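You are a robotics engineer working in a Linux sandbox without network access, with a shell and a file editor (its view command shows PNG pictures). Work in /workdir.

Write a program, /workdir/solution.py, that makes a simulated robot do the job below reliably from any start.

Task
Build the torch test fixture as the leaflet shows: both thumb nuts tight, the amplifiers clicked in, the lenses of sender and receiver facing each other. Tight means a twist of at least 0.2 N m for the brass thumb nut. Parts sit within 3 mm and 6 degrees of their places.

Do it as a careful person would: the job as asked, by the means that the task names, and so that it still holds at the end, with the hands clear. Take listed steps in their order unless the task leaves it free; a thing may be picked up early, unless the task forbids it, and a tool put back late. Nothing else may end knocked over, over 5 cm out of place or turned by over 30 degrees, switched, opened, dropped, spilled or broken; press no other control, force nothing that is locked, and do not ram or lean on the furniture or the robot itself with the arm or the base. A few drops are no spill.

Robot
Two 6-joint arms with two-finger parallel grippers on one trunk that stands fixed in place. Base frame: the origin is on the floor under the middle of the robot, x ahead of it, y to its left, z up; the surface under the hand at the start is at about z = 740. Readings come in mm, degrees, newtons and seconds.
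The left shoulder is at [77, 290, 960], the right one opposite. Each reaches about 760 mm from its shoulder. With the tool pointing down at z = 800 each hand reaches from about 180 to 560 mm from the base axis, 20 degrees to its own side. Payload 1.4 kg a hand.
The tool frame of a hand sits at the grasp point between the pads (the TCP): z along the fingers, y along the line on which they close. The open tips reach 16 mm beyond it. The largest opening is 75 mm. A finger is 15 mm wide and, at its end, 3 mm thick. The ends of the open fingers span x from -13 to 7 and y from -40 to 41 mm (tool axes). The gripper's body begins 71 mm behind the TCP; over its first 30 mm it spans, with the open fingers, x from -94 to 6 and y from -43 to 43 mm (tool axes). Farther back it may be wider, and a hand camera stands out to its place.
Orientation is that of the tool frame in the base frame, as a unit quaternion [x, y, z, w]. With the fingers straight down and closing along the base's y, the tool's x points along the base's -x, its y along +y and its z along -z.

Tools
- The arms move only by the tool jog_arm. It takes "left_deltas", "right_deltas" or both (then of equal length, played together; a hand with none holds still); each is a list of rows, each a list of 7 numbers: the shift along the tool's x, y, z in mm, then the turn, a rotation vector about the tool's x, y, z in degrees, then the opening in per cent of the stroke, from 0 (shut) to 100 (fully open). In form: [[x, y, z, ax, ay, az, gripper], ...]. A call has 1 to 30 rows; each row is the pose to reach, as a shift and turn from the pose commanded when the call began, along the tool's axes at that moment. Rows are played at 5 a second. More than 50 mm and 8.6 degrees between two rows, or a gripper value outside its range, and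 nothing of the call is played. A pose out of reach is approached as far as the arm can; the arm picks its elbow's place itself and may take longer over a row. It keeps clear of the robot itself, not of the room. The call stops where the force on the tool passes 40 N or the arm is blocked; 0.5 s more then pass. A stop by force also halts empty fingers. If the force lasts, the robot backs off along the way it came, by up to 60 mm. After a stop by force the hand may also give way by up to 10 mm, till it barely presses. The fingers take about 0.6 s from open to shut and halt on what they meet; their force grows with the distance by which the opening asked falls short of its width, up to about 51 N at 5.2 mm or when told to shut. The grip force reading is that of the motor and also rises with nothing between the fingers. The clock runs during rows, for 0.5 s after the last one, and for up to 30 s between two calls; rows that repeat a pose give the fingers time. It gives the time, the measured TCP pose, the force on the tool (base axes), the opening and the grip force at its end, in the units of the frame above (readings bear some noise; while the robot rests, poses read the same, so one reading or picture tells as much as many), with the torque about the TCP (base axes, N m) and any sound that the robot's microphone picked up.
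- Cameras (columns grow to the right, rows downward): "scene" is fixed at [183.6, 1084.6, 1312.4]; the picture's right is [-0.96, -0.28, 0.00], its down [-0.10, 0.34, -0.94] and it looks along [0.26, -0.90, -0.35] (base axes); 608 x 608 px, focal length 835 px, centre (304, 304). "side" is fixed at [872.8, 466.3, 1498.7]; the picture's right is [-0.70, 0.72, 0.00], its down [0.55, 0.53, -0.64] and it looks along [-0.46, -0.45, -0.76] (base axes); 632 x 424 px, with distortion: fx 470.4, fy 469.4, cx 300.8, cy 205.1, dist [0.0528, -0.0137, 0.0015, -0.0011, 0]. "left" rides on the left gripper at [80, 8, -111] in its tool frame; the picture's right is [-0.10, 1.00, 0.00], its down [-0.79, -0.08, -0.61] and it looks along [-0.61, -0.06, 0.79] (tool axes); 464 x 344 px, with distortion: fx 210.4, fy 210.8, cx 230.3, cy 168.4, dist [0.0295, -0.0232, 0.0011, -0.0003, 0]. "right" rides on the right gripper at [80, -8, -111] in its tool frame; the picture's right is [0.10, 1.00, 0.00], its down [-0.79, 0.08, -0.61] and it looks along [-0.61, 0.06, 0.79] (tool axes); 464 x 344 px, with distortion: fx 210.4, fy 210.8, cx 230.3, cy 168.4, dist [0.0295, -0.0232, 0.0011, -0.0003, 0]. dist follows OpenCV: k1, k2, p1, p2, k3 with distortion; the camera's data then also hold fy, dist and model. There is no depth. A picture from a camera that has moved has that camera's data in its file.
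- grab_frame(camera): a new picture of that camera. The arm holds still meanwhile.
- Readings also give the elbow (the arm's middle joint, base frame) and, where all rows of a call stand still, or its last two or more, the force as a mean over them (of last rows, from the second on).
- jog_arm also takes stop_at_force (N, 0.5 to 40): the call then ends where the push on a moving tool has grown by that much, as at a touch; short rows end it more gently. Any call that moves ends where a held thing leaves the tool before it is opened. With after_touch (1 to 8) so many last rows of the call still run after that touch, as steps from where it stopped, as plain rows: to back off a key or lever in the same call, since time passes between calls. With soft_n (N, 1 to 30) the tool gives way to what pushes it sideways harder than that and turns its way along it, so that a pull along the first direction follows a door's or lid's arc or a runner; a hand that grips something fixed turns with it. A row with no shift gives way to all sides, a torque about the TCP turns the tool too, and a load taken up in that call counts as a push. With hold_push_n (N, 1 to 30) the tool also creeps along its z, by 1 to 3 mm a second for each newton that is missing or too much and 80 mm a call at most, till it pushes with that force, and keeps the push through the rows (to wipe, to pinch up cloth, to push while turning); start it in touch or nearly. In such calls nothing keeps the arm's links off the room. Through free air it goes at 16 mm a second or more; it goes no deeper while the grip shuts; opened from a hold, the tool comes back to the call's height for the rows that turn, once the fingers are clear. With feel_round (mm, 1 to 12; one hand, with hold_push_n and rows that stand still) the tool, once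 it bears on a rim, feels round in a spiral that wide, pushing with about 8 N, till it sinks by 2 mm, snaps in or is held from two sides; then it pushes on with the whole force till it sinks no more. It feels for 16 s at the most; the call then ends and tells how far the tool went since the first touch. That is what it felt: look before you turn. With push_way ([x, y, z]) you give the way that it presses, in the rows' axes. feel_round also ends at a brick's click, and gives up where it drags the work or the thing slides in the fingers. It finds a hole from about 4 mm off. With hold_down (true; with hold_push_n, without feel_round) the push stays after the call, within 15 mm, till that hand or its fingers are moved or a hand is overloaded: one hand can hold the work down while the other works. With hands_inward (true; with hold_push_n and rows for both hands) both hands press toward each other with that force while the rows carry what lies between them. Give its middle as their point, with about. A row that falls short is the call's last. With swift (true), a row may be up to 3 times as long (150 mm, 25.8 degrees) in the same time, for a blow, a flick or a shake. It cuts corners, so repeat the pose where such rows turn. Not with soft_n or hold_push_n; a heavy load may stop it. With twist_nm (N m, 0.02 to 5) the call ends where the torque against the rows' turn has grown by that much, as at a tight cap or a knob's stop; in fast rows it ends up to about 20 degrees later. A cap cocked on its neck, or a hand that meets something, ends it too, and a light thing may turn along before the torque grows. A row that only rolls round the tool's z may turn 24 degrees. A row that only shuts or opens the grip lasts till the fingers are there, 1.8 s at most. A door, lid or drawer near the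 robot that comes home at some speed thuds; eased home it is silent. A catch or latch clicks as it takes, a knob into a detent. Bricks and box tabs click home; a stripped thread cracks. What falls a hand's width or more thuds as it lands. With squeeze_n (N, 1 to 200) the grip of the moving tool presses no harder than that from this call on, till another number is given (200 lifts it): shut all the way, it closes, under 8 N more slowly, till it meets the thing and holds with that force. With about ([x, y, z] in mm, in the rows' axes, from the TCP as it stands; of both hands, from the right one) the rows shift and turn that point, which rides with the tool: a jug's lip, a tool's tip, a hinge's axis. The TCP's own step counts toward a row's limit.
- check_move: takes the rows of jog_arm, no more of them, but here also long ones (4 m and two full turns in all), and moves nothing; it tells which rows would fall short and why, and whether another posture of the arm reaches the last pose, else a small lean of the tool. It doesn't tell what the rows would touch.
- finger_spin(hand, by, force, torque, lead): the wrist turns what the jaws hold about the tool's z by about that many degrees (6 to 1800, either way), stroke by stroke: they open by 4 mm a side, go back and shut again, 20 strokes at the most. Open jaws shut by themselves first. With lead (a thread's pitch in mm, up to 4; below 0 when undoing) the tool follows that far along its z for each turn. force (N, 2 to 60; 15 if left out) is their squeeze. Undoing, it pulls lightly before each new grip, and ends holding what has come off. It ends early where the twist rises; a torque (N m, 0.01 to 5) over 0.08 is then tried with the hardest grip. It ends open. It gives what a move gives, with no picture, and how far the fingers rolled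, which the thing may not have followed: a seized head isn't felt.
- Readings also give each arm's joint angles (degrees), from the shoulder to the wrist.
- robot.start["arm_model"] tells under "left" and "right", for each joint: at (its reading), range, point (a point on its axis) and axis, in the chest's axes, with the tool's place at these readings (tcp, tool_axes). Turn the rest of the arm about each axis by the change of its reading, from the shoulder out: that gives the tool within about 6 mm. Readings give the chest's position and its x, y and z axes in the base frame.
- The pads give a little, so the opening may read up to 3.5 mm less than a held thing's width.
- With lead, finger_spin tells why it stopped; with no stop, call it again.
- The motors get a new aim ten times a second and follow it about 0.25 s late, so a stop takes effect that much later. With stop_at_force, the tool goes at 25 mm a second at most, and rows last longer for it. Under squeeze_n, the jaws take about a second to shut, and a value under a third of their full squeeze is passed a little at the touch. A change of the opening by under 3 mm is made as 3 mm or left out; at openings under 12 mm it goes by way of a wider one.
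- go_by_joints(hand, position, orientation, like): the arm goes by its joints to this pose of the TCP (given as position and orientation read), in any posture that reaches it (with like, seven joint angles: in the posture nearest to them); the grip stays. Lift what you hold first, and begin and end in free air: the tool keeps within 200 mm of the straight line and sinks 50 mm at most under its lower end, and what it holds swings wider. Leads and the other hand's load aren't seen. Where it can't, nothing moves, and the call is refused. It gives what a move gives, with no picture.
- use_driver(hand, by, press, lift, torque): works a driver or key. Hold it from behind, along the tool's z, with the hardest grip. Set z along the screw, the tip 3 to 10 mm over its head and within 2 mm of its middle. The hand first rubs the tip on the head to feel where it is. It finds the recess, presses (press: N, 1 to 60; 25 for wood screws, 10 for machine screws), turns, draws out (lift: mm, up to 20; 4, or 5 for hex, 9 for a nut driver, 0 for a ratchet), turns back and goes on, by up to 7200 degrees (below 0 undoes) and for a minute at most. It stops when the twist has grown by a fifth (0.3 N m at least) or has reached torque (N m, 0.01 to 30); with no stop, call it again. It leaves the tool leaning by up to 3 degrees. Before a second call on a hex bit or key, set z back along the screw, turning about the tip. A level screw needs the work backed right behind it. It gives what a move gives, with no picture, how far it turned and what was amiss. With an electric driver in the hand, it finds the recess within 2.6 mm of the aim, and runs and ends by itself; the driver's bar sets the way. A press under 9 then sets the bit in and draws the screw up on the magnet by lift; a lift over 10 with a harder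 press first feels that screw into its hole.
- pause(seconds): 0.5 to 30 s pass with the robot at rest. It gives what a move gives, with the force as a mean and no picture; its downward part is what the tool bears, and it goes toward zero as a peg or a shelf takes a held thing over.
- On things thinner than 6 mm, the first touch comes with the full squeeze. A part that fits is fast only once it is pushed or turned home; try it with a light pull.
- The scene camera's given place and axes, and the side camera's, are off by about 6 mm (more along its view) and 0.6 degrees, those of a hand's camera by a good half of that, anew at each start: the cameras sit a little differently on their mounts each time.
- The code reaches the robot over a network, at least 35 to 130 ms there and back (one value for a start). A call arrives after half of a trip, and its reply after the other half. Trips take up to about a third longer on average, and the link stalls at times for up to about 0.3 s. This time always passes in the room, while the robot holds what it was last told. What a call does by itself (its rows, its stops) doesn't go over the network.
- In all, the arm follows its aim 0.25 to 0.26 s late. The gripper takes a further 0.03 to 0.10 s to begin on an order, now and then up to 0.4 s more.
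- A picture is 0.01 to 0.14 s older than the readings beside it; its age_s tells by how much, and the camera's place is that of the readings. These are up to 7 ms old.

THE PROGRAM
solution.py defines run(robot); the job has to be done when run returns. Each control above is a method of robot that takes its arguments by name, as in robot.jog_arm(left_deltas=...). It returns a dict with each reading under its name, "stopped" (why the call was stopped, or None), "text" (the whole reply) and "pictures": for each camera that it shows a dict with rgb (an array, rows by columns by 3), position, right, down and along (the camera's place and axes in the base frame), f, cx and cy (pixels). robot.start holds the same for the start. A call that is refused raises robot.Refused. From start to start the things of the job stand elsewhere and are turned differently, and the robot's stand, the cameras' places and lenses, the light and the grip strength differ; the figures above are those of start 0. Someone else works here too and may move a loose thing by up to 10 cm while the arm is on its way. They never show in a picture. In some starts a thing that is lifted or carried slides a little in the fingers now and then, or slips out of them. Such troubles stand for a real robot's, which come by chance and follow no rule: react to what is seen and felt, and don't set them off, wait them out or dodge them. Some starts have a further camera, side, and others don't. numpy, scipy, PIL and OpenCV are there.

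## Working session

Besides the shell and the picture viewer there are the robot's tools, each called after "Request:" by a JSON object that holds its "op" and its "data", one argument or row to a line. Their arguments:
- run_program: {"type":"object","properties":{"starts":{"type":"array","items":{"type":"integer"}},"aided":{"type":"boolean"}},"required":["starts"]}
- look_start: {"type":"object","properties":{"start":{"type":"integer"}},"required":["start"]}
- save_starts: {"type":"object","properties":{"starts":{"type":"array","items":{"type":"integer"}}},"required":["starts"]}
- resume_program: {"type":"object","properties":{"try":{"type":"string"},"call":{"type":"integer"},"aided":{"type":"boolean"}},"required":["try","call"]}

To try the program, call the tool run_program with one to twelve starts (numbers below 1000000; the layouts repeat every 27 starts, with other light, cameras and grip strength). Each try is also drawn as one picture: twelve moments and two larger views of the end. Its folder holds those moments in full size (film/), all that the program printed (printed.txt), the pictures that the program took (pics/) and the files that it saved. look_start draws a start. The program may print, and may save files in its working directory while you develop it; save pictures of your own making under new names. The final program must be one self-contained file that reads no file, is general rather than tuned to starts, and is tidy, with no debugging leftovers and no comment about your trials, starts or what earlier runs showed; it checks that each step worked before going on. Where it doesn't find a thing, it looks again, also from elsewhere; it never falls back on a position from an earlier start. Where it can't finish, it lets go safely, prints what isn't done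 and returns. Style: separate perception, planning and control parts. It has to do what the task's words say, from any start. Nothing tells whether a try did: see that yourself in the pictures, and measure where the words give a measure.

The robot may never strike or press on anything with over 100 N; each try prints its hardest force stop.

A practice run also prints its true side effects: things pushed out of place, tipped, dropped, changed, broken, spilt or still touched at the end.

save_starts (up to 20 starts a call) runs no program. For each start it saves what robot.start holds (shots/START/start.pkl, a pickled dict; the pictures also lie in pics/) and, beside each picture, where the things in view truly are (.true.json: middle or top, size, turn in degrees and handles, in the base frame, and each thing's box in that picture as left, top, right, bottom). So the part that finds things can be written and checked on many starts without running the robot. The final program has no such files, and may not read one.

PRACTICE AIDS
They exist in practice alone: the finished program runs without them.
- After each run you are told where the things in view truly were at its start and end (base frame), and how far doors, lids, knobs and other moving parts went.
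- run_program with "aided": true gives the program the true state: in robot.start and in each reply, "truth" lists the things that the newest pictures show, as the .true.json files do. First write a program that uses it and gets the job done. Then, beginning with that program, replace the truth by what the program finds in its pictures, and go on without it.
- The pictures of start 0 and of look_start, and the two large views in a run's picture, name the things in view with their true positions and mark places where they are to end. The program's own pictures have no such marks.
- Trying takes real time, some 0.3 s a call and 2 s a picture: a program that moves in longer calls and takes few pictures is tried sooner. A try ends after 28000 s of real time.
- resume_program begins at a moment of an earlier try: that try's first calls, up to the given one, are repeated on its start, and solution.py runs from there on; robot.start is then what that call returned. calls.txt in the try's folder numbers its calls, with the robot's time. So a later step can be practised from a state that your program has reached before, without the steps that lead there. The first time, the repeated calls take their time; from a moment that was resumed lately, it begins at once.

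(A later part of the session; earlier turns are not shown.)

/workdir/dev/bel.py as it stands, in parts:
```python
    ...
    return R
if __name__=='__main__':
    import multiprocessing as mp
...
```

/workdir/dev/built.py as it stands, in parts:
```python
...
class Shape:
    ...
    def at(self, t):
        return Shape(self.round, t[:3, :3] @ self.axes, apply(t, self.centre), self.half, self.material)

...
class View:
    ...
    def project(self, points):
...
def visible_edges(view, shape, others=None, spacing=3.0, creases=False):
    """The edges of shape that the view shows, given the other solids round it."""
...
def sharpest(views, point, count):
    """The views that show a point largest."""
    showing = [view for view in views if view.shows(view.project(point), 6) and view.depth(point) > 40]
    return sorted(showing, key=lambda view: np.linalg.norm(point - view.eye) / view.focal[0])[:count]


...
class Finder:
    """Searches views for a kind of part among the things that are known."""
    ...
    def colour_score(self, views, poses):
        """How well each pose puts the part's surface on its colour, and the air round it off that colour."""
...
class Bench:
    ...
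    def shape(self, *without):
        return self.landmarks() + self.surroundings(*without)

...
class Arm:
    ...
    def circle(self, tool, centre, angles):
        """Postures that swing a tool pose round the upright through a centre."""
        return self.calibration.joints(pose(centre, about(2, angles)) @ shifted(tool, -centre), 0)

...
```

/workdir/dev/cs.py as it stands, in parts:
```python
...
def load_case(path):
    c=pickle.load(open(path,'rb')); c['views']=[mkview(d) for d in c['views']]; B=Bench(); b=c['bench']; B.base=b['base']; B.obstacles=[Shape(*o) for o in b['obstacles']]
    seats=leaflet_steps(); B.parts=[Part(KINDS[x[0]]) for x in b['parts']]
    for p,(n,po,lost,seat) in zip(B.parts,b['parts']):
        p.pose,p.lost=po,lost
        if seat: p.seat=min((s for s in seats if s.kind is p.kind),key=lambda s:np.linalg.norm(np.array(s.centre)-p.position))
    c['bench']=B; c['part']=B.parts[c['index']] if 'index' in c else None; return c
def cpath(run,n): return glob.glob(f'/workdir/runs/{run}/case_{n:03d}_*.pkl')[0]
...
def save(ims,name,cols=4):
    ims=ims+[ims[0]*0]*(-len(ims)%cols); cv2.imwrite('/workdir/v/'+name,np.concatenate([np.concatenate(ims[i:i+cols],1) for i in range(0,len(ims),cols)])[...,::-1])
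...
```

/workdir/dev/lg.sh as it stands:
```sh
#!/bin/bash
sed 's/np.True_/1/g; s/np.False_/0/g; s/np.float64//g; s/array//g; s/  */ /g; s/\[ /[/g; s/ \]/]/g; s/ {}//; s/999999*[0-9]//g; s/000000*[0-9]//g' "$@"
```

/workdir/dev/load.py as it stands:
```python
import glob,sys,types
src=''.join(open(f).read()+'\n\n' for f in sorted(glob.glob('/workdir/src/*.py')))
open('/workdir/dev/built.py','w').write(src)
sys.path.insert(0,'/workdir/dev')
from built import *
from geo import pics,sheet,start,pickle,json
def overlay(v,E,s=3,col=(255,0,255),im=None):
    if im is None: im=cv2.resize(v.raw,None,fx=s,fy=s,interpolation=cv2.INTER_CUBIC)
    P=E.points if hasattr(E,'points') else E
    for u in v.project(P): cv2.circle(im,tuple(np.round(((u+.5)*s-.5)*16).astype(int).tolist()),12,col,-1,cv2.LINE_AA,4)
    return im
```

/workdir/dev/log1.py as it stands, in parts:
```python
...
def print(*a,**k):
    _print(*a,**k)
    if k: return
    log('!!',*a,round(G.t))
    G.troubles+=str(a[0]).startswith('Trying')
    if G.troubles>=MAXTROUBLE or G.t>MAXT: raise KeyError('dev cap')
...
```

```bash
cd /workdir/dev && export OMP_NUM_THREADS=1 && cat > lk.py <<'E'
from cs import *
import sys
def show(run,n,half=60,s=2,maxv=3):
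    c=load_case(cpath(run,n)); p=c['part']; P=c['result'] if c['result'] is not None else p.pose; others=c['bench'].shape(p); ims=[]
    V=sharpest(c['views'],P[:3,3],maxv); F=Finder(V,others,p.kind)
    for v in V:
        u=v.project(P[:3,3]); x0,y0=np.clip(u-half,0,[v.width-2*half,v.height-2*half]).astype(int)
        cut=lambda im:cv2.resize(im[y0:y0+2*half,x0:x0+2*half],None,fx=s,fy=s,interpolation=cv2.INTER_CUBIC)
        ims.append(cut(v.raw)); m=[F.maps[v,k] for k in F.materials]; L=np.stack([m[-1],m[0],m[-1]],-1); im=cut(np.uint8(127+127*L))
        for q in visible_edges(v,p.kind.shape.at(P),others).points: cv2.circle(im,tuple(((v.project(q)-(x0,y0))*s).astype(int).tolist()),0,(255,0,0),-1)
        ims.append(im)
    print(run,n,[(v.camera,round(float(F.colour_score([v],P[None])[0]),2)) for v in V],F.colour_score(V,P[None]))
    return ims+[ims[0]*0]*(2*maxv-len(ims))
if __name__=='__main__':
    ims=[]
    for a in sys.argv[1:]:
        r,ns=a.split(':')
        for n in ns.split(','): ims+=show(glob.glob('/workdir/runs/*_start'+r)[-1].split('/')[-1],int(n),70,1.5 if 0 else 2)
    save(ims,'t7.png',6)
E
python3 lk.py 143:7,114,224,225; cd ..; dev/lg.sh runs/027_start154/log.txt | grep -n "sight.*post\|^!!" | cut -c1-150 | head -40; dev/lg.sh runs/027_start142/log.txt | grep -n "sight.*gaug\|^!!" | cut -c1-150 | head -40
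```

```text
027_start143 7 [('right', -0.05), ('right', -0.18), ('right', -0.19)] [-0.2]
027_start143 114 [('right', -0.0), ('right', -0.19), ('right', 0.04)] [-0.]
027_start143 224 [('left', 0.31), ('right', 0.25), ('right', 0.19)] [0.4]
027_start143 225 [('right', 0.0), ('scene', 0.0), ('side', 0.19)] [0.2]
5: sight#3 post R b 0.58 sh 0.06 lead 99 moved [0.8 0.1 0.7] 2 TRUE[0.8 2.7 -0.4] t85/93 y9
6: sight#4 post RR b 0.66 sh 0.08 lead 99 moved [1.2 -0.4 0.2] 1 TRUE[0.5 3.2 0.1] t85/93 y9
7: sight#5 post RRR b 0.7 sh 0.07 lead 99 moved [1.3 -0.7 0.3] 1 TRUE[0.3 3.5 -0.1] t85/91 y9
9: sight#6 post R b 0.66 sh 0.07 lead 99 moved [6.7 3.2 -2.8] 8 TRUE[-5.0 -0.4 3.1] t85/90 y9
10: sight#7 post RR b 0.84 sh 0.15 lead 99 moved [5.3 8.9 -2.8] 7 TRUE[-3.7 -6.1 3.1] t85/90 y9
11: sight#8 post RRR b 0.91 sh 0.17 lead 99 moved [4.2 9.0 -2.8] 6 TRUE[-2.5 -6.2 3.1] t85/90 y9
61:!! Trying again: the buffer is not where it was 315
114:!! Trying again: there is no room to put the nest plate down 699
133:!! Trying again: there is no room to put the nest plate down 884
345: sight#94 post Rss b 1.1 sh 0.15 lead 99 moved [0.1 0.7 -0.0] 3 TRUE[-0.0 -1.1 0.0] t0/0 y-17
354: sight#97 post Rss b 0.99 sh 0.33 lead 99 moved [0.2 -0.2 -0.7] 0 TRUE[-0.5 0.5 0.7] t0/0 y0
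357: sight#98 post Rss b 0.62 sh 0.09 lead 99 moved [-6.7 15.9 24.1] 90 TRUE[4.2 -22.1 -21.0] t85/0 y9
358: sight#99 post r b 0.64 sh 0.12 lead 99 moved [-5.6 -6.7 -0.0] 7 TRUE[3.1 0.5 3.1] t85/90 y9
359: sight#100 post rR b 0.82 sh 0.14 lead 99 moved [-2.7 -4.6 3.3] 4 TRUE[0.1 -1.6 -0.2] t85/89 y9
360: sight#101 post rRR b 0.74 sh 0.15 lead 99 moved [-0.4 0.2 -0.0] 0 TRUE[-2.1 -6.4 3.1] t85/90 y9
361:!! Trying again: the acrylic post is not where it was 2432
365: sight#102 post r b 0.5 sh 0.05 lead 99 moved [-0.0 0.1 -0.0] 0 TRUE[-0.2 -2.2 3.1] t85/90 y9
366: sight#103 post rR b 0.66 sh 0.05 lead 99 moved [2.3 0.6 -0.0] 3 TRUE[-2.5 -2.6 3.1] t85/90 y9
367: sight#104 post rRR b 0.75 sh 0.05 lead 99 moved [0.0 0.2 -0.0] 1 TRUE[-0.2 -2.3 3.1] t85/90 y9
368: sight#105 post R b 0.73 sh 0.1 lead 99 moved [0.8 -0.4 -0.0] 1 TRUE[-0.7 -2.2 3.1] t85/90 y9
369: sight#106 post RR b 0.75 sh 0.07 lead 99 moved [0.8 -0.2 -0.0] 1 TRUE[-0.8 -2.4 3.1] t85/90 y9
370: sight#107 post RRr b 0.8 sh 0.08 lead 99 moved [1.1 -0.2 1.9] 4 TRUE[-1.1 -2.5 1.2] t85/93 y9
371: sight#108 post r b 0.66 sh 0.09 lead 99 moved [-7.7 -0.2 -0.0] 13 TRUE[3.9 -2.5 3.1] t85/90 y9
372: sight#109 post rR b 0.66 sh 0.06 lead 99 moved [0.1 0.3 0.0] 3 TRUE[-3.9 -2.9 3.1] t85/90 y9
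373: sight#110 post rRR b 0.75 sh 0.06 lead 99 moved [0.3 -0.2 -0.0] 1 TRUE[-4.1 -2.4 3.1] t85/90 y9
374: sight#111 post R b 0.61 sh 0.05 lead 99 moved [0.5 0.2 -0.0] 0 TRUE[-0.9 -1.5 3.1] t85/90 y9
375: sight#112 post RR b 0.74 sh 0.06 lead 99 moved [1.3 0.3 0.0] 1 TRUE[-1.7 -1.6 3.1] t85/90 y9
376: sight#113 post RRr b 0.76 sh 0.06 lead 99 moved [1.3 0.4 -0.0] 1 TRUE[-1.7 -1.7 3.1] t85/90 y9
377: sight#114 post R b 0.72 sh 0.12 lead 99 moved [4.6 5.9 -0.0] 2 TRUE[-4.6 -7.1 3.1] t85/90 y9
378: sight#115 post RR b 0.7 sh 0.06 lead 99 moved [1.7 0.4 -0.0] 2 TRUE[-1.6 -1.6 3.1] t85/90 y9
379: sight#116 post RRR b 0.73 sh 0.05 lead 99 moved [1.8 0.1 -0.0] 1 TRUE[-1.7 -1.3 3.1] t85/90 y9
380: sight#117 post R b 0.45 sh 0.03 lead 99 moved [1.2 0.1 -0.0] 1 TRUE[-3.4 9.7 3.1] t85/90 y9
381: sight#118 post RR b 0.83 sh 0.15 lead 99 moved [0.4 15.9 -0.0] 3 TRUE[-2.5 -6.1 3.1] t85/90 y9
382: sight#119 post RRR b 0.96 sh 0.22 lead 99 moved [-1.8 13.8 3.8] 5 TRUE[-0.3 -4.0 -0.7] t85/86 y9
384: sight#120 post Rss b 0.52 sh 0.05 lead 99 moved [0.3 0.0 -3.8] 5 TRUE[-0.6 -4.0 3.1] t85/90 y9
385: sight#121 post r b 0.7 sh 0.19 lead 99 moved [-0.1 -0.8 0.7] 1 TRUE[-0.3 -3.2 -1.4] t85/86 y9
386: sight#122 post rR b 0.87 sh 0.19 lead 99 moved [-0.1 -0.7 0.8] 0 TRUE[-0.2 -3.3 -1.5] t85/86 y9
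387: sight#123 post rRR b 0.93 sh 0.21 lead 99 moved [-0.1 -0.4 0.5] 1 TRUE[-0.2 -3.6 -1.2] t85/85 y9
388: sight#124 post Rss b 0.5 sh 0.05 lead 99 moved [-1.1 -0.3 -4.3] 5 TRUE[0.9 -3.3 3.1] t85/90 y9
389: sight#125 post r b 0.66 sh 0.13 lead 99 moved [-1.7 -2.4 -4.3] 5 TRUE[1.5 -1.2 3.1] t85/90 y9
4: sight#2 gaug R b 0.71 sh 0.35 lead 99 moved [2.4 0.0 1.2] 0 TRUE[-9.8 0.7 -5.4] t60/60 y-115
5: sight#3 gaug RR b 0.72 sh 0.33 lead 99 moved [0.3 0.1 -0.3] 1 TRUE[-7.7 0.6 -3.9] t60/60 y-115
6: sight#4 gaug RRr b 0.7 sh 0.28 lead 99 moved [0.3 0.1 -0.3] 1 TRUE[-7.7 0.6 -3.9] t60/60 y-115
8: sight#5 gaug R b 0.71 sh 0.36 lead 99 moved [1.5 -0.0 0.7] 0 TRUE[-9.0 0.7 -4.9] t60/60 y-115
9: sight#6 gaug RR b 0.66 sh 0.32 lead 99 moved [0.4 0.1 0.5] 0 TRUE[-7.9 0.6 -4.6] t60/60 y-115
10: sight#7 gaug RRr b 0.61 sh 0.27 lead 99 moved [0.7 0.1 0.7] 0 TRUE[-8.1 0.6 -4.8] t60/60 y-115
11: sight#8 gaug r b 0.78 sh 0.4 lead 99 moved [3.5 3.2 3.6] 3 TRUE[-4.4 -1.2 -2.2] t60/57 y-115
12: sight#9 gaug rR b 0.68 sh 0.35 lead 99 moved [-0.6 0.5 -0.1] 1 TRUE[-0.3 1.5 1.5] t60/59 y-115
13: sight#10 gaug rRr b 0.55 sh 0.3 lead 99 moved [-0.6 0.4 -0.1] 0 TRUE[-0.4 1.6 1.5] t60/59 y-115
72:!! Trying again: the buffer is not where it was 517
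267: sight#80 gaug r b 0.58 sh 0.22 lead 99 moved [14.3 11.3 -4.6] 28 TRUE[-64.6 -0.6 -0.2] t60/57 y-115
268: sight#81 gaug rr b 0.75 sh 0.5 lead 99 moved [-31.1 10.6 -25.4] 135 TRUE[-19.2 0.1 20.6] t60/90 y-115
269: sight#82 gaug rrR b 0.68 sh 0.23 lead 99 moved [19.5 8.4 -4.6] 26 TRUE[-69.8 2.3 -0.2] t60/61 y-115
270: sight#83 gaug r b 0.77 sh 0.55 lead 99 moved [0.6 -0.1 -0.4] 1 TRUE[-0.9 0.8 1.4] t60/60 y-115
271: sight#84 gaug rR b 0.81 sh 0.46 lead 99 moved [-0.6 0.1 -0.2] 1 TRUE[0.3 0.5 1.2] t60/59 y-115
272: sight#85 gaug rRR b 0.72 sh 0.43 lead 99 moved [-0.3 0.1 -0.1] 1 TRUE[-0.0 0.6 1.1] t60/59 y-115
274:!! Trying again: the setting gauge is nowhere to be seen 1804
283: sight#90 gaug r b 0.56 sh 0.26 lead 99 moved [-0.1 -0.4 0.9] 1 TRUE[-53.3 13.2 -4.3] t60/58 y-115
284: sight#91 gaug rr b 0.5 sh 0.21 lead 99 moved [-0.3 -0.2 0.8] 1 TRUE[-53.1 13.0 -4.2] t60/58 y-115
285: sight#92 gaug rrR b 0.5 sh 0.18 lead 99 moved [-0.5 -0.2 0.7] 1 TRUE[-52.9 13.0 -4.1] t60/58 y-115
286: sight#93 gaug r b 0.78 sh 0.54 lead 99 moved [0.2 -0.2 -0.8] 0 TRUE[-0.9 0.8 1.3] t60/60 y-115
287: sight#94 gaug rR b 0.83 sh 0.46 lead 99 moved [-1.1 0.1 -0.5] 1 TRUE[0.4 0.5 1.1] t60/59 y-115
288: sight#95 gaug rRr b 0.76 sh 0.48 lead 99 moved [-1.2 0.2 -0.6] 1 TRUE[0.6 0.5 1.1] t60/59 y-115
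290:!! Trying again: the setting gauge is nowhere to be seen 1980
299: sight#100 gaug R b 0.86 sh 0.49 lead 99 moved [-0.4 0.1 -0.1] 1 TRUE[0.2 0.4 1.0] t60/60 y-115
300: sight#101 gaug RR b 0.87 sh 0.45 lead 99 moved [-0.1 0.2 -0.2] 1 TRUE[-0.1 0.4 1.1] t60/60 y-115
301: sight#102 gaug RRr b 0.86 sh 0.48 lead 99 moved [-0.3 0.2 -0.3] 1 TRUE[0.1 0.4 1.2] t60/60 y-115
303: sight#103 gaug Rss b 1.01 sh 0.49 lead 99 moved [0.4 0.7 0.1] 0 TRUE[-0.3 -0.3 1.1] t60/60 y-115
310: sight#106 gaug Rss b 0.71 sh 0.58 lead 99 moved [1.1 0.7 0.0] 0 TRUE[-0.8 0.5 0.6] t90/90 y-130
311: sight#107 gaug R b 0.9 sh 0.74 lead 99 moved [-0.0 2.0 0.0] 0 TRUE[0.4 -0.8 0.6] t90/90 y-130
312: sight#108 gaug RR b 1.04 sh 0.66 lead 99 moved [0.3 1.9 0.0] 0 TRUE[0.0 -0.7 0.6] t90/90 y-130
314: sight#109 gaug Rss b 0.91 sh 0.59 lead 99 moved [-0.1 0.0 0.0] 0 TRUE[0.1 -0.7 0.5] t90/90 y-130
316:!! Trying again: the fingers do not get down to the part 2098
324: sight#114 gaug Rss b 0.86 sh 0.57 lead 99 moved [0.1 0.1 0.1] 0 TRUE[0.0 -0.8 0.5] t90/90 y-130
333: sight#117 gaug Rss b 1.16 sh 0.34 lead 99 moved [0.2 0.3 -0.9] 0 TRUE[-0.1 -0.8 0.9] t0/0 y-113
416: sight#152 gaug RssRss b 1.27 sh 0.39 lead 99 moved [-0.2 0.2 -0.1] 0 TRUE[0.2 -0.8 0.1] t0/0 y-113
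423:!! The fixture is built. 2577
```

View /workdir/v/t7.png

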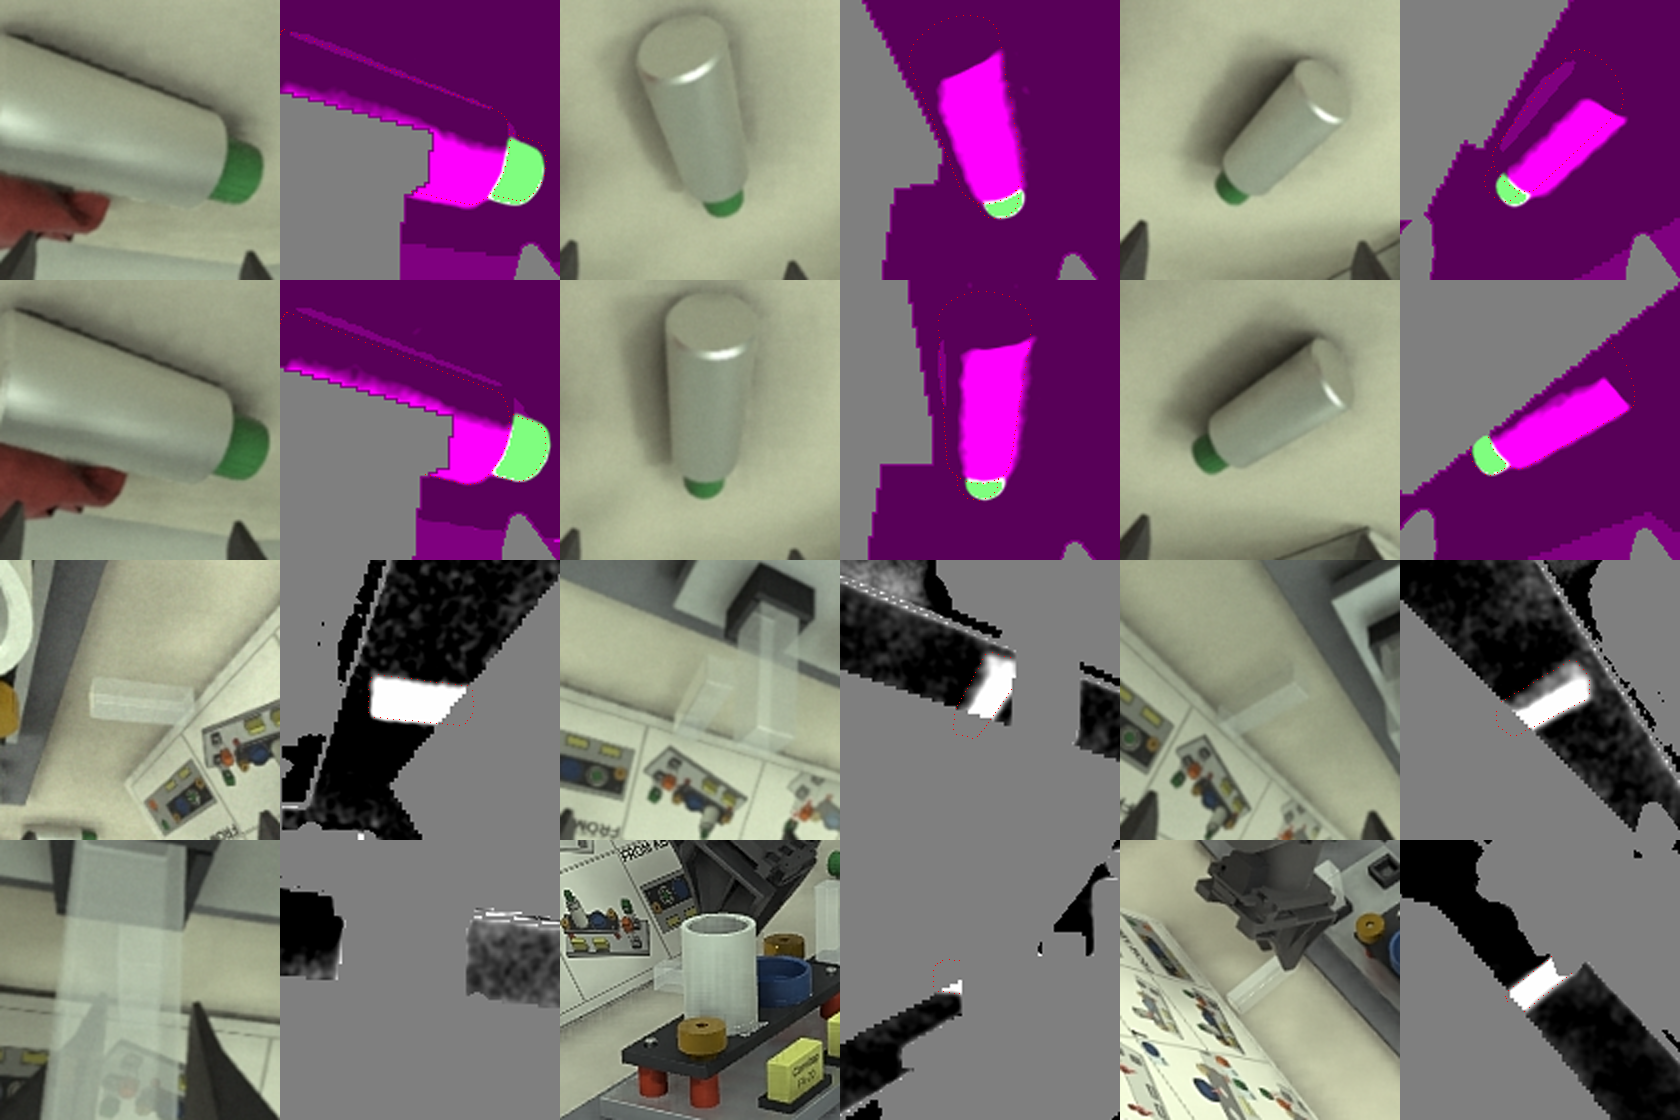

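```bash
cd /workdir && dev/lg.sh runs/027_start159/log.txt | grep -v "stroke \|SEATED" | awk '/== ampl/{f=1} f' | cut -c1-190 | head -120
```

```text
== ampl [-41.8 15.0] t 1080 call 561 | wall 1558 cpu 91 rob 1287 pic 87/126
 sight#39 ampl Rss b 1.3 sh 0.54 lead 40 moved [1.2 -2.9 -1.5] 2 TRUE[-0.7 0.4 -0.3] t92/87 y-83
 pick right [-58.3 -299 753] cost 8.04 tilt 16 w 40 
 at grasp [1.2 0.4 0.0] [-0.0 -1.1 0.2] n 3
 held#40 1 [-0.7 0.1 0.0 -0.2 -1.7 0.2] TRUE[-1.2 0.4 0.4] t92/89 y-83
 holding 39 None
 held#41 1 [-0.7 0.0 1.0 0.2 6.5 -0.3] TRUE[-1.0 1.0 0.1] t94/84 y-130
 carried False to [-110 -0.0 755] tilt 3 over 10.88
 held#42 1 [-0.0 -0.0 -0.0 0.0 0.9 -0.0] TRUE[-1.3 1.5 0.3] t100/90 y-131
 carried True to [-110 0.0 755] tilt 9 over 9.73
 sight#43 ampl Rss b 1.25 sh 0.55 lead 49 moved [-0.3 0.2 -0.0] 1 TRUE[-1.0 0.8 0.0] t90/90 y-131
== ampl [-41.8 15.0] t 1139 call 597 | wall 1635 cpu 106 rob 1339 pic 96/139
 sight#44 ampl Lss b 1.33 sh 0.56 lead 45 moved [-0.3 0.2 0.0] 0 TRUE[-0.8 0.6 -0.0] t90/90 y-131
 pick left [-110 -1.6 755] cost 5.86 tilt 50 w 40 
 SHORT left hand out of reach, approached as far as the arm can: row 1 (row 1: the arm would meet the robot's body; short by 5.0 mm and 2.0 degrees) 1162.6
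!! Trying again: a move fell short 1163
 recover 1162.6
== ampl [-41.8 15.0] t 1166 call 608 | wall 1664 cpu 114 rob 1359 pic 98/142
 sight#45 ampl Lss b 1.42 sh 0.6 lead 85 moved [-0.2 0.2 0.0] 0 TRUE[-0.5 0.4 -0.0] t90/90 y-131
 pick left [-110 -1.4 755] cost 5.88 tilt 50 w 40 
 at grasp [1.4 -0.2 -0.2] [-0.0 -0.2 -0.2] n 5
 held#46 1 [-0.6 0.0 0.3 -0.0 -0.3 0.1] TRUE[-0.8 1.2 -0.9] t89/89 y-131
 holding 39 None
 held#47 1 [0.6 0.1 0.2 0.1 -0.1 -0.0] TRUE[0.2 0.3 0.8] t0/0 y-90
 carried True to [-70.0 200 762] tilt 40 over 7.72
 sight#48 ampl Lss b 1.31 sh 0.64 lead 0 moved [-1.4 -0.6 -1.9] 176 TRUE[1.9 0.5 1.4] t0/175 y-90
== ampl [-41.8 15.0] t 1210 call 636 | wall 1720 cpu 125 rob 1397 pic 105/152
 sight#49 ampl Lss b 1.22 sh 0.51 lead 99 moved [-0.1 -0.1 -0.3] 1 TRUE[-2.5 0.4 -1.4] t86/85 y164
 pick left [-208 -142 753] cost 8.86 tilt 8 w 27 
 at grasp [-0.1 1.7 -0.5] [0.6 0.1 0.3] n 3
 held#50 1 unseen TRUE[-3.9 2.2 0.2] t88/85 y161
 holding 26.4 None
 held#51 1 [3.0 0.1 1.2 0.1 3.2 0.0] TRUE[0.2 0.2 0.9] t94/91 y-70
 carried True to [30.0 240 755] tilt 20 over 13.1
 sight#52 ampl Lss b 1.28 sh 0.63 lead 48 moved [0.1 -0.3 0.0] 1 TRUE[0.1 -0.4 -0.0] t90/90 y-69
== ampl [-41.8 15.0] t 1261 call 662 | wall 1788 cpu 141 rob 1443 pic 111/162
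 sight#53 ampl Lss b 1.34 sh 0.56 lead 42 moved [0.1 -0.0 0.1] 0 TRUE[0.0 -0.4 -0.1] t90/90 y-69
 pick left [26.0 241 755] cost 5.48 tilt 50 w 40 
 at grasp [2.5 1.0 -0.2] [-0.1 0.4 0.1] n 5
 held#54 1 [-0.1 -0.0 -0.7 0.1 0.3 -0.2] TRUE[0.1 0.2 -1.1] t89/89 y-69
 holding 39 None
 held#55 1 [-1.1 0.1 1.3 -0.2 -0.4 0.3] TRUE[-0.0 0.3 1.3] t1/1 y-10
 carried True to [30.0 240 762] tilt 39 over 49.25
 sight#56 ampl Lss b 1.21 sh 0.56 lead 0 moved [-1.7 -14.7 -1.6] 8 TRUE[-0.5 -3.6 -4.9] t90/8 y-11
== ampl [-41.8 15.0] t 1316 call 693 | wall 1859 cpu 151 rob 1497 pic 117/172
 sight#57 ampl L b 1.18 sh 0.81 lead 11 moved [-1.0 -3.0 -5.6] 91 TRUE[0.5 -0.5 0.7] t90/84 y-11
 sight#58 ampl Lss b 1.35 sh 0.61 lead 62 moved [-0.0 -0.8 0.7] 6 TRUE[0.5 0.3 -0.0] t90/90 y-11
 pick left [25.5 212 755] cost 7.51 tilt 5 w 40 
!! Trying again: the fingers do not get down to the part 1345
 recover 1344.8
== ampl [-41.8 15.0] t 1346 call 709 | wall 1898 cpu 159 rob 1525 pic 120/176
 sight#59 ampl Lss b 1.31 sh 0.56 lead 99 moved [-0.2 -0.6 0.1] 0 TRUE[-0.3 -0.1 -0.1] t90/90 y-12
 pick left [25.3 211 755] cost 7.85 tilt 5 w 40 
 at grasp [0.4 -2.3 -0.1] [0.2 0.3 -0.1] n 3
 held#60 1 [-1.1 -0.1 0.7 0.0 -1.3 0.0] TRUE[-0.1 0.7 0.2] t91/89 y-12
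 holding 39 None
 held#61 1 [-0.4 0.3 0.1 -0.1 0.9 0.2] TRUE[-0.4 -0.2 -0.1] t92/90 y150
 carried True to [30.0 240 755] tilt 6 over 11.06
 sight#62 ampl Lss b 1.26 sh 0.71 lead 51 moved [-0.2 0.8 0.0] 0 TRUE[0.4 -0.6 -0.0] t90/90 y150
== ampl [-41.8 15.0] t 1402 call 738 | wall 1969 cpu 174 rob 1574 pic 126/186
 sight#63 ampl Lss b 1.38 sh 0.75 lead 85 moved [-0.3 -0.2 0.0] 0 TRUE[0.6 -0.3 -0.0] t90/90 y150
 pick left [26.4 240 755] cost 5.75 tilt 35 w 40 
!! Trying again: the fingers do not get down to the part 1424
 recover 1424.4
SKIPPING ampl
== ampl [-41.8 85.0] t 1426 call 749 | wall 2000 cpu 184 rob 1593 pic 128/189
 sight#64 ampl Lss b 1.3 sh 0.65 lead 99 moved [0.0 -0.1 -0.0] 0 TRUE[0.6 -0.3 -0.0] t90/90 y150
 pick left [26.4 240 755] cost 7.24 tilt 40 w 40 
!! Trying again: the fingers do not get down to the part 1446
 recover 1445.8
== ampl [-41.8 85.0] t 1447 call 759 | wall 2028 cpu 195 rob 1608 pic 130/192
 sight#65 ampl Lss b 1.32 sh 0.67 lead 99 moved [0.0 -0.0 -0.0] 0 TRUE[0.6 -0.2 -0.0] t90/90 y150
 pick left [26.4 240 755] cost 8.18 tilt 35 w 40 
!! Trying again: the fingers do not get down to the part 1472
 recover 1471.5
== ampl [-41.8 85.0] t 1473 call 771 | wall 2064 cpu 207 rob 1629 pic 132/195
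 sight#66 ampl Lss b 1.32 sh 0.67 lead 99 moved [0.1 0.0 0.0] 0 TRUE[0.5 -0.3 -0.0] t90/90 y150
 pick left [26.5 240 755] cost 8.18 tilt 5 w 40 
 at grasp [2.0 1.0 -0.2] [-0.0 0.3 -0.4] n 3
 held#67 1 [-1.1 0.2 0.1 -0.1 -1.0 0.1] TRUE[0.2 -0.3 -0.1] t90/89 y150
 holding 39 None
 held#68 1 [0.5 -0.2 -0.2 0.0 -1.6 -0.2] TRUE[-0.1 0.4 0.1] t90/88 y29
 carried True to [30.0 240 755] tilt 5 over 11.9
 sight#69 ampl Lss b 1.32 sh 0.57 lead 51 moved [-0.0 0.0 0.0] 0 TRUE[0.0 0.5 -0.0] t90/90 y30
== ampl [-41.8 85.0] t 1520 call 797 | wall 2123 cpu 223 rob 1664 pic 138/205
 sight#70 ampl Lss b 1.34 sh 0.59 lead 84 moved [0.1 0.1 0.0] 0 TRUE[-0.1 0.4 -0.0] t90/90 y30
 pick left [27.1 242 755] cost 8.1 tilt 0 w 40 
 at grasp [2.7 -0.1 -1.5] [0.0 0.2 0.6] n 3
 held#71 1 [-1.2 -0.1 0.9 0.1 -2.0 -0.3] TRUE[-0.8 1.2 0.6] t90/88 y30
 holding 39 None
 held#72 1 [0.3 0.0 -0.6 0.0 -1.4 -0.1] TRUE[0.3 1.0 0.2] t92/89 y30
 carried True to [30.0 240 755] tilt 2 over 12.76
 sight#73 ampl Lss b 1.33 sh 0.57 lead 51 moved [0.3 0.3 0.0] 0 TRUE[-0.2 0.5 -0.0] t90/90 y30
== ampl [-41.8 85.0] t 1559 call 823 | wall 2173 cpu 237 rob 1693 pic 145/215
 sight#74 ampl Lss b 1.39 sh 0.59 lead 83 moved [-0.3 0.3 0.1] 0 TRUE[0.0 0.2 -0.1] t90/90 y30
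 pick left [28.0 242 755] cost 6.24 tilt 35 w 40 
!! Trying again: the fingers do not get down to the part 1598
 recover 1598.1
== ampl [-41.8 85.0] t 1600 call 844 | wall 2259 cpu 247 rob 1768 pic 147/218
 sight#75 ampl Lss b 1.39 sh 0.59 lead 99 moved [-0.1 0.0 0.0] 0 TRUE[0.1 0.1 -0.1] t90/90 y30
 pick left [27.9 242 755] cost 7.82 tilt 35 w 40 
!! Trying again: the fingers do not get down to the part 1639
 recover 1639.1
== ampl [-41.8 85.0] t 1641 call 865 | wall 2338 cpu 259 rob 1832 pic 149/221
 sight#76 ampl Lss b 1.35 sh 0.58 lead 99 moved [-0.0 -0.0 -0.0] 0 TRUE[0.1 0.2 -0.1] t90/90 y30
 pick left [27.9 242 755] cost 8.25 tilt 15 w 40 
 at grasp [-0.1 1.7 0.5] [-0.1 -0.3 -0.1] n 4
 held#77 1 [-0.5 -0.1 1.2 -0.0 -1.7 0.1] TRUE[-0.5 0.8 1.3] t90/88 y30
 holding 39 None
 held#78 1 [-0.4 0.1 0.1 -0.1 1.5 0.2] TRUE[2.2 -0.0 1.8] t92/91 y170
 carried True to [30.0 240 755] tilt 17 over 9.18
 sight#79 ampl Lss b 0.89 sh 0.42 lead 51 moved [-0.6 -0.5 0.0] 1 TRUE[2.0 -0.0 -0.0] t90/90 y170
== ampl [-41.8 85.0] t 1684 call 892 | wall 2384 cpu 270 rob 1860 pic 155/231
 sight#80 ampl Lss b 1.3 sh 0.41 lead 75 moved [2.4 -0.6 0.0] 0 TRUE[-0.3 0.6 -0.0] t90/90 y170
 pick left [29.3 240 755] cost 7.72 tilt 0 w 40 
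 at grasp [-0.7 -1.9 0.8] [0.1 1.1 -0.3] n 3
 held#81 1 [-0.4 -0.2 1.2 0.3 4.0 -0.3] TRUE[-0.2 1.5 0.8] t90/86 y170
 holding 39 None
 held#82 1 [1.2 0.2 -2.0 -0.2 -4.2 -0.0] TRUE[-0.6 -0.1 -1.2] t95/95 y-70
 carried True to [30.0 240 755] tilt 5 over 15.23
```

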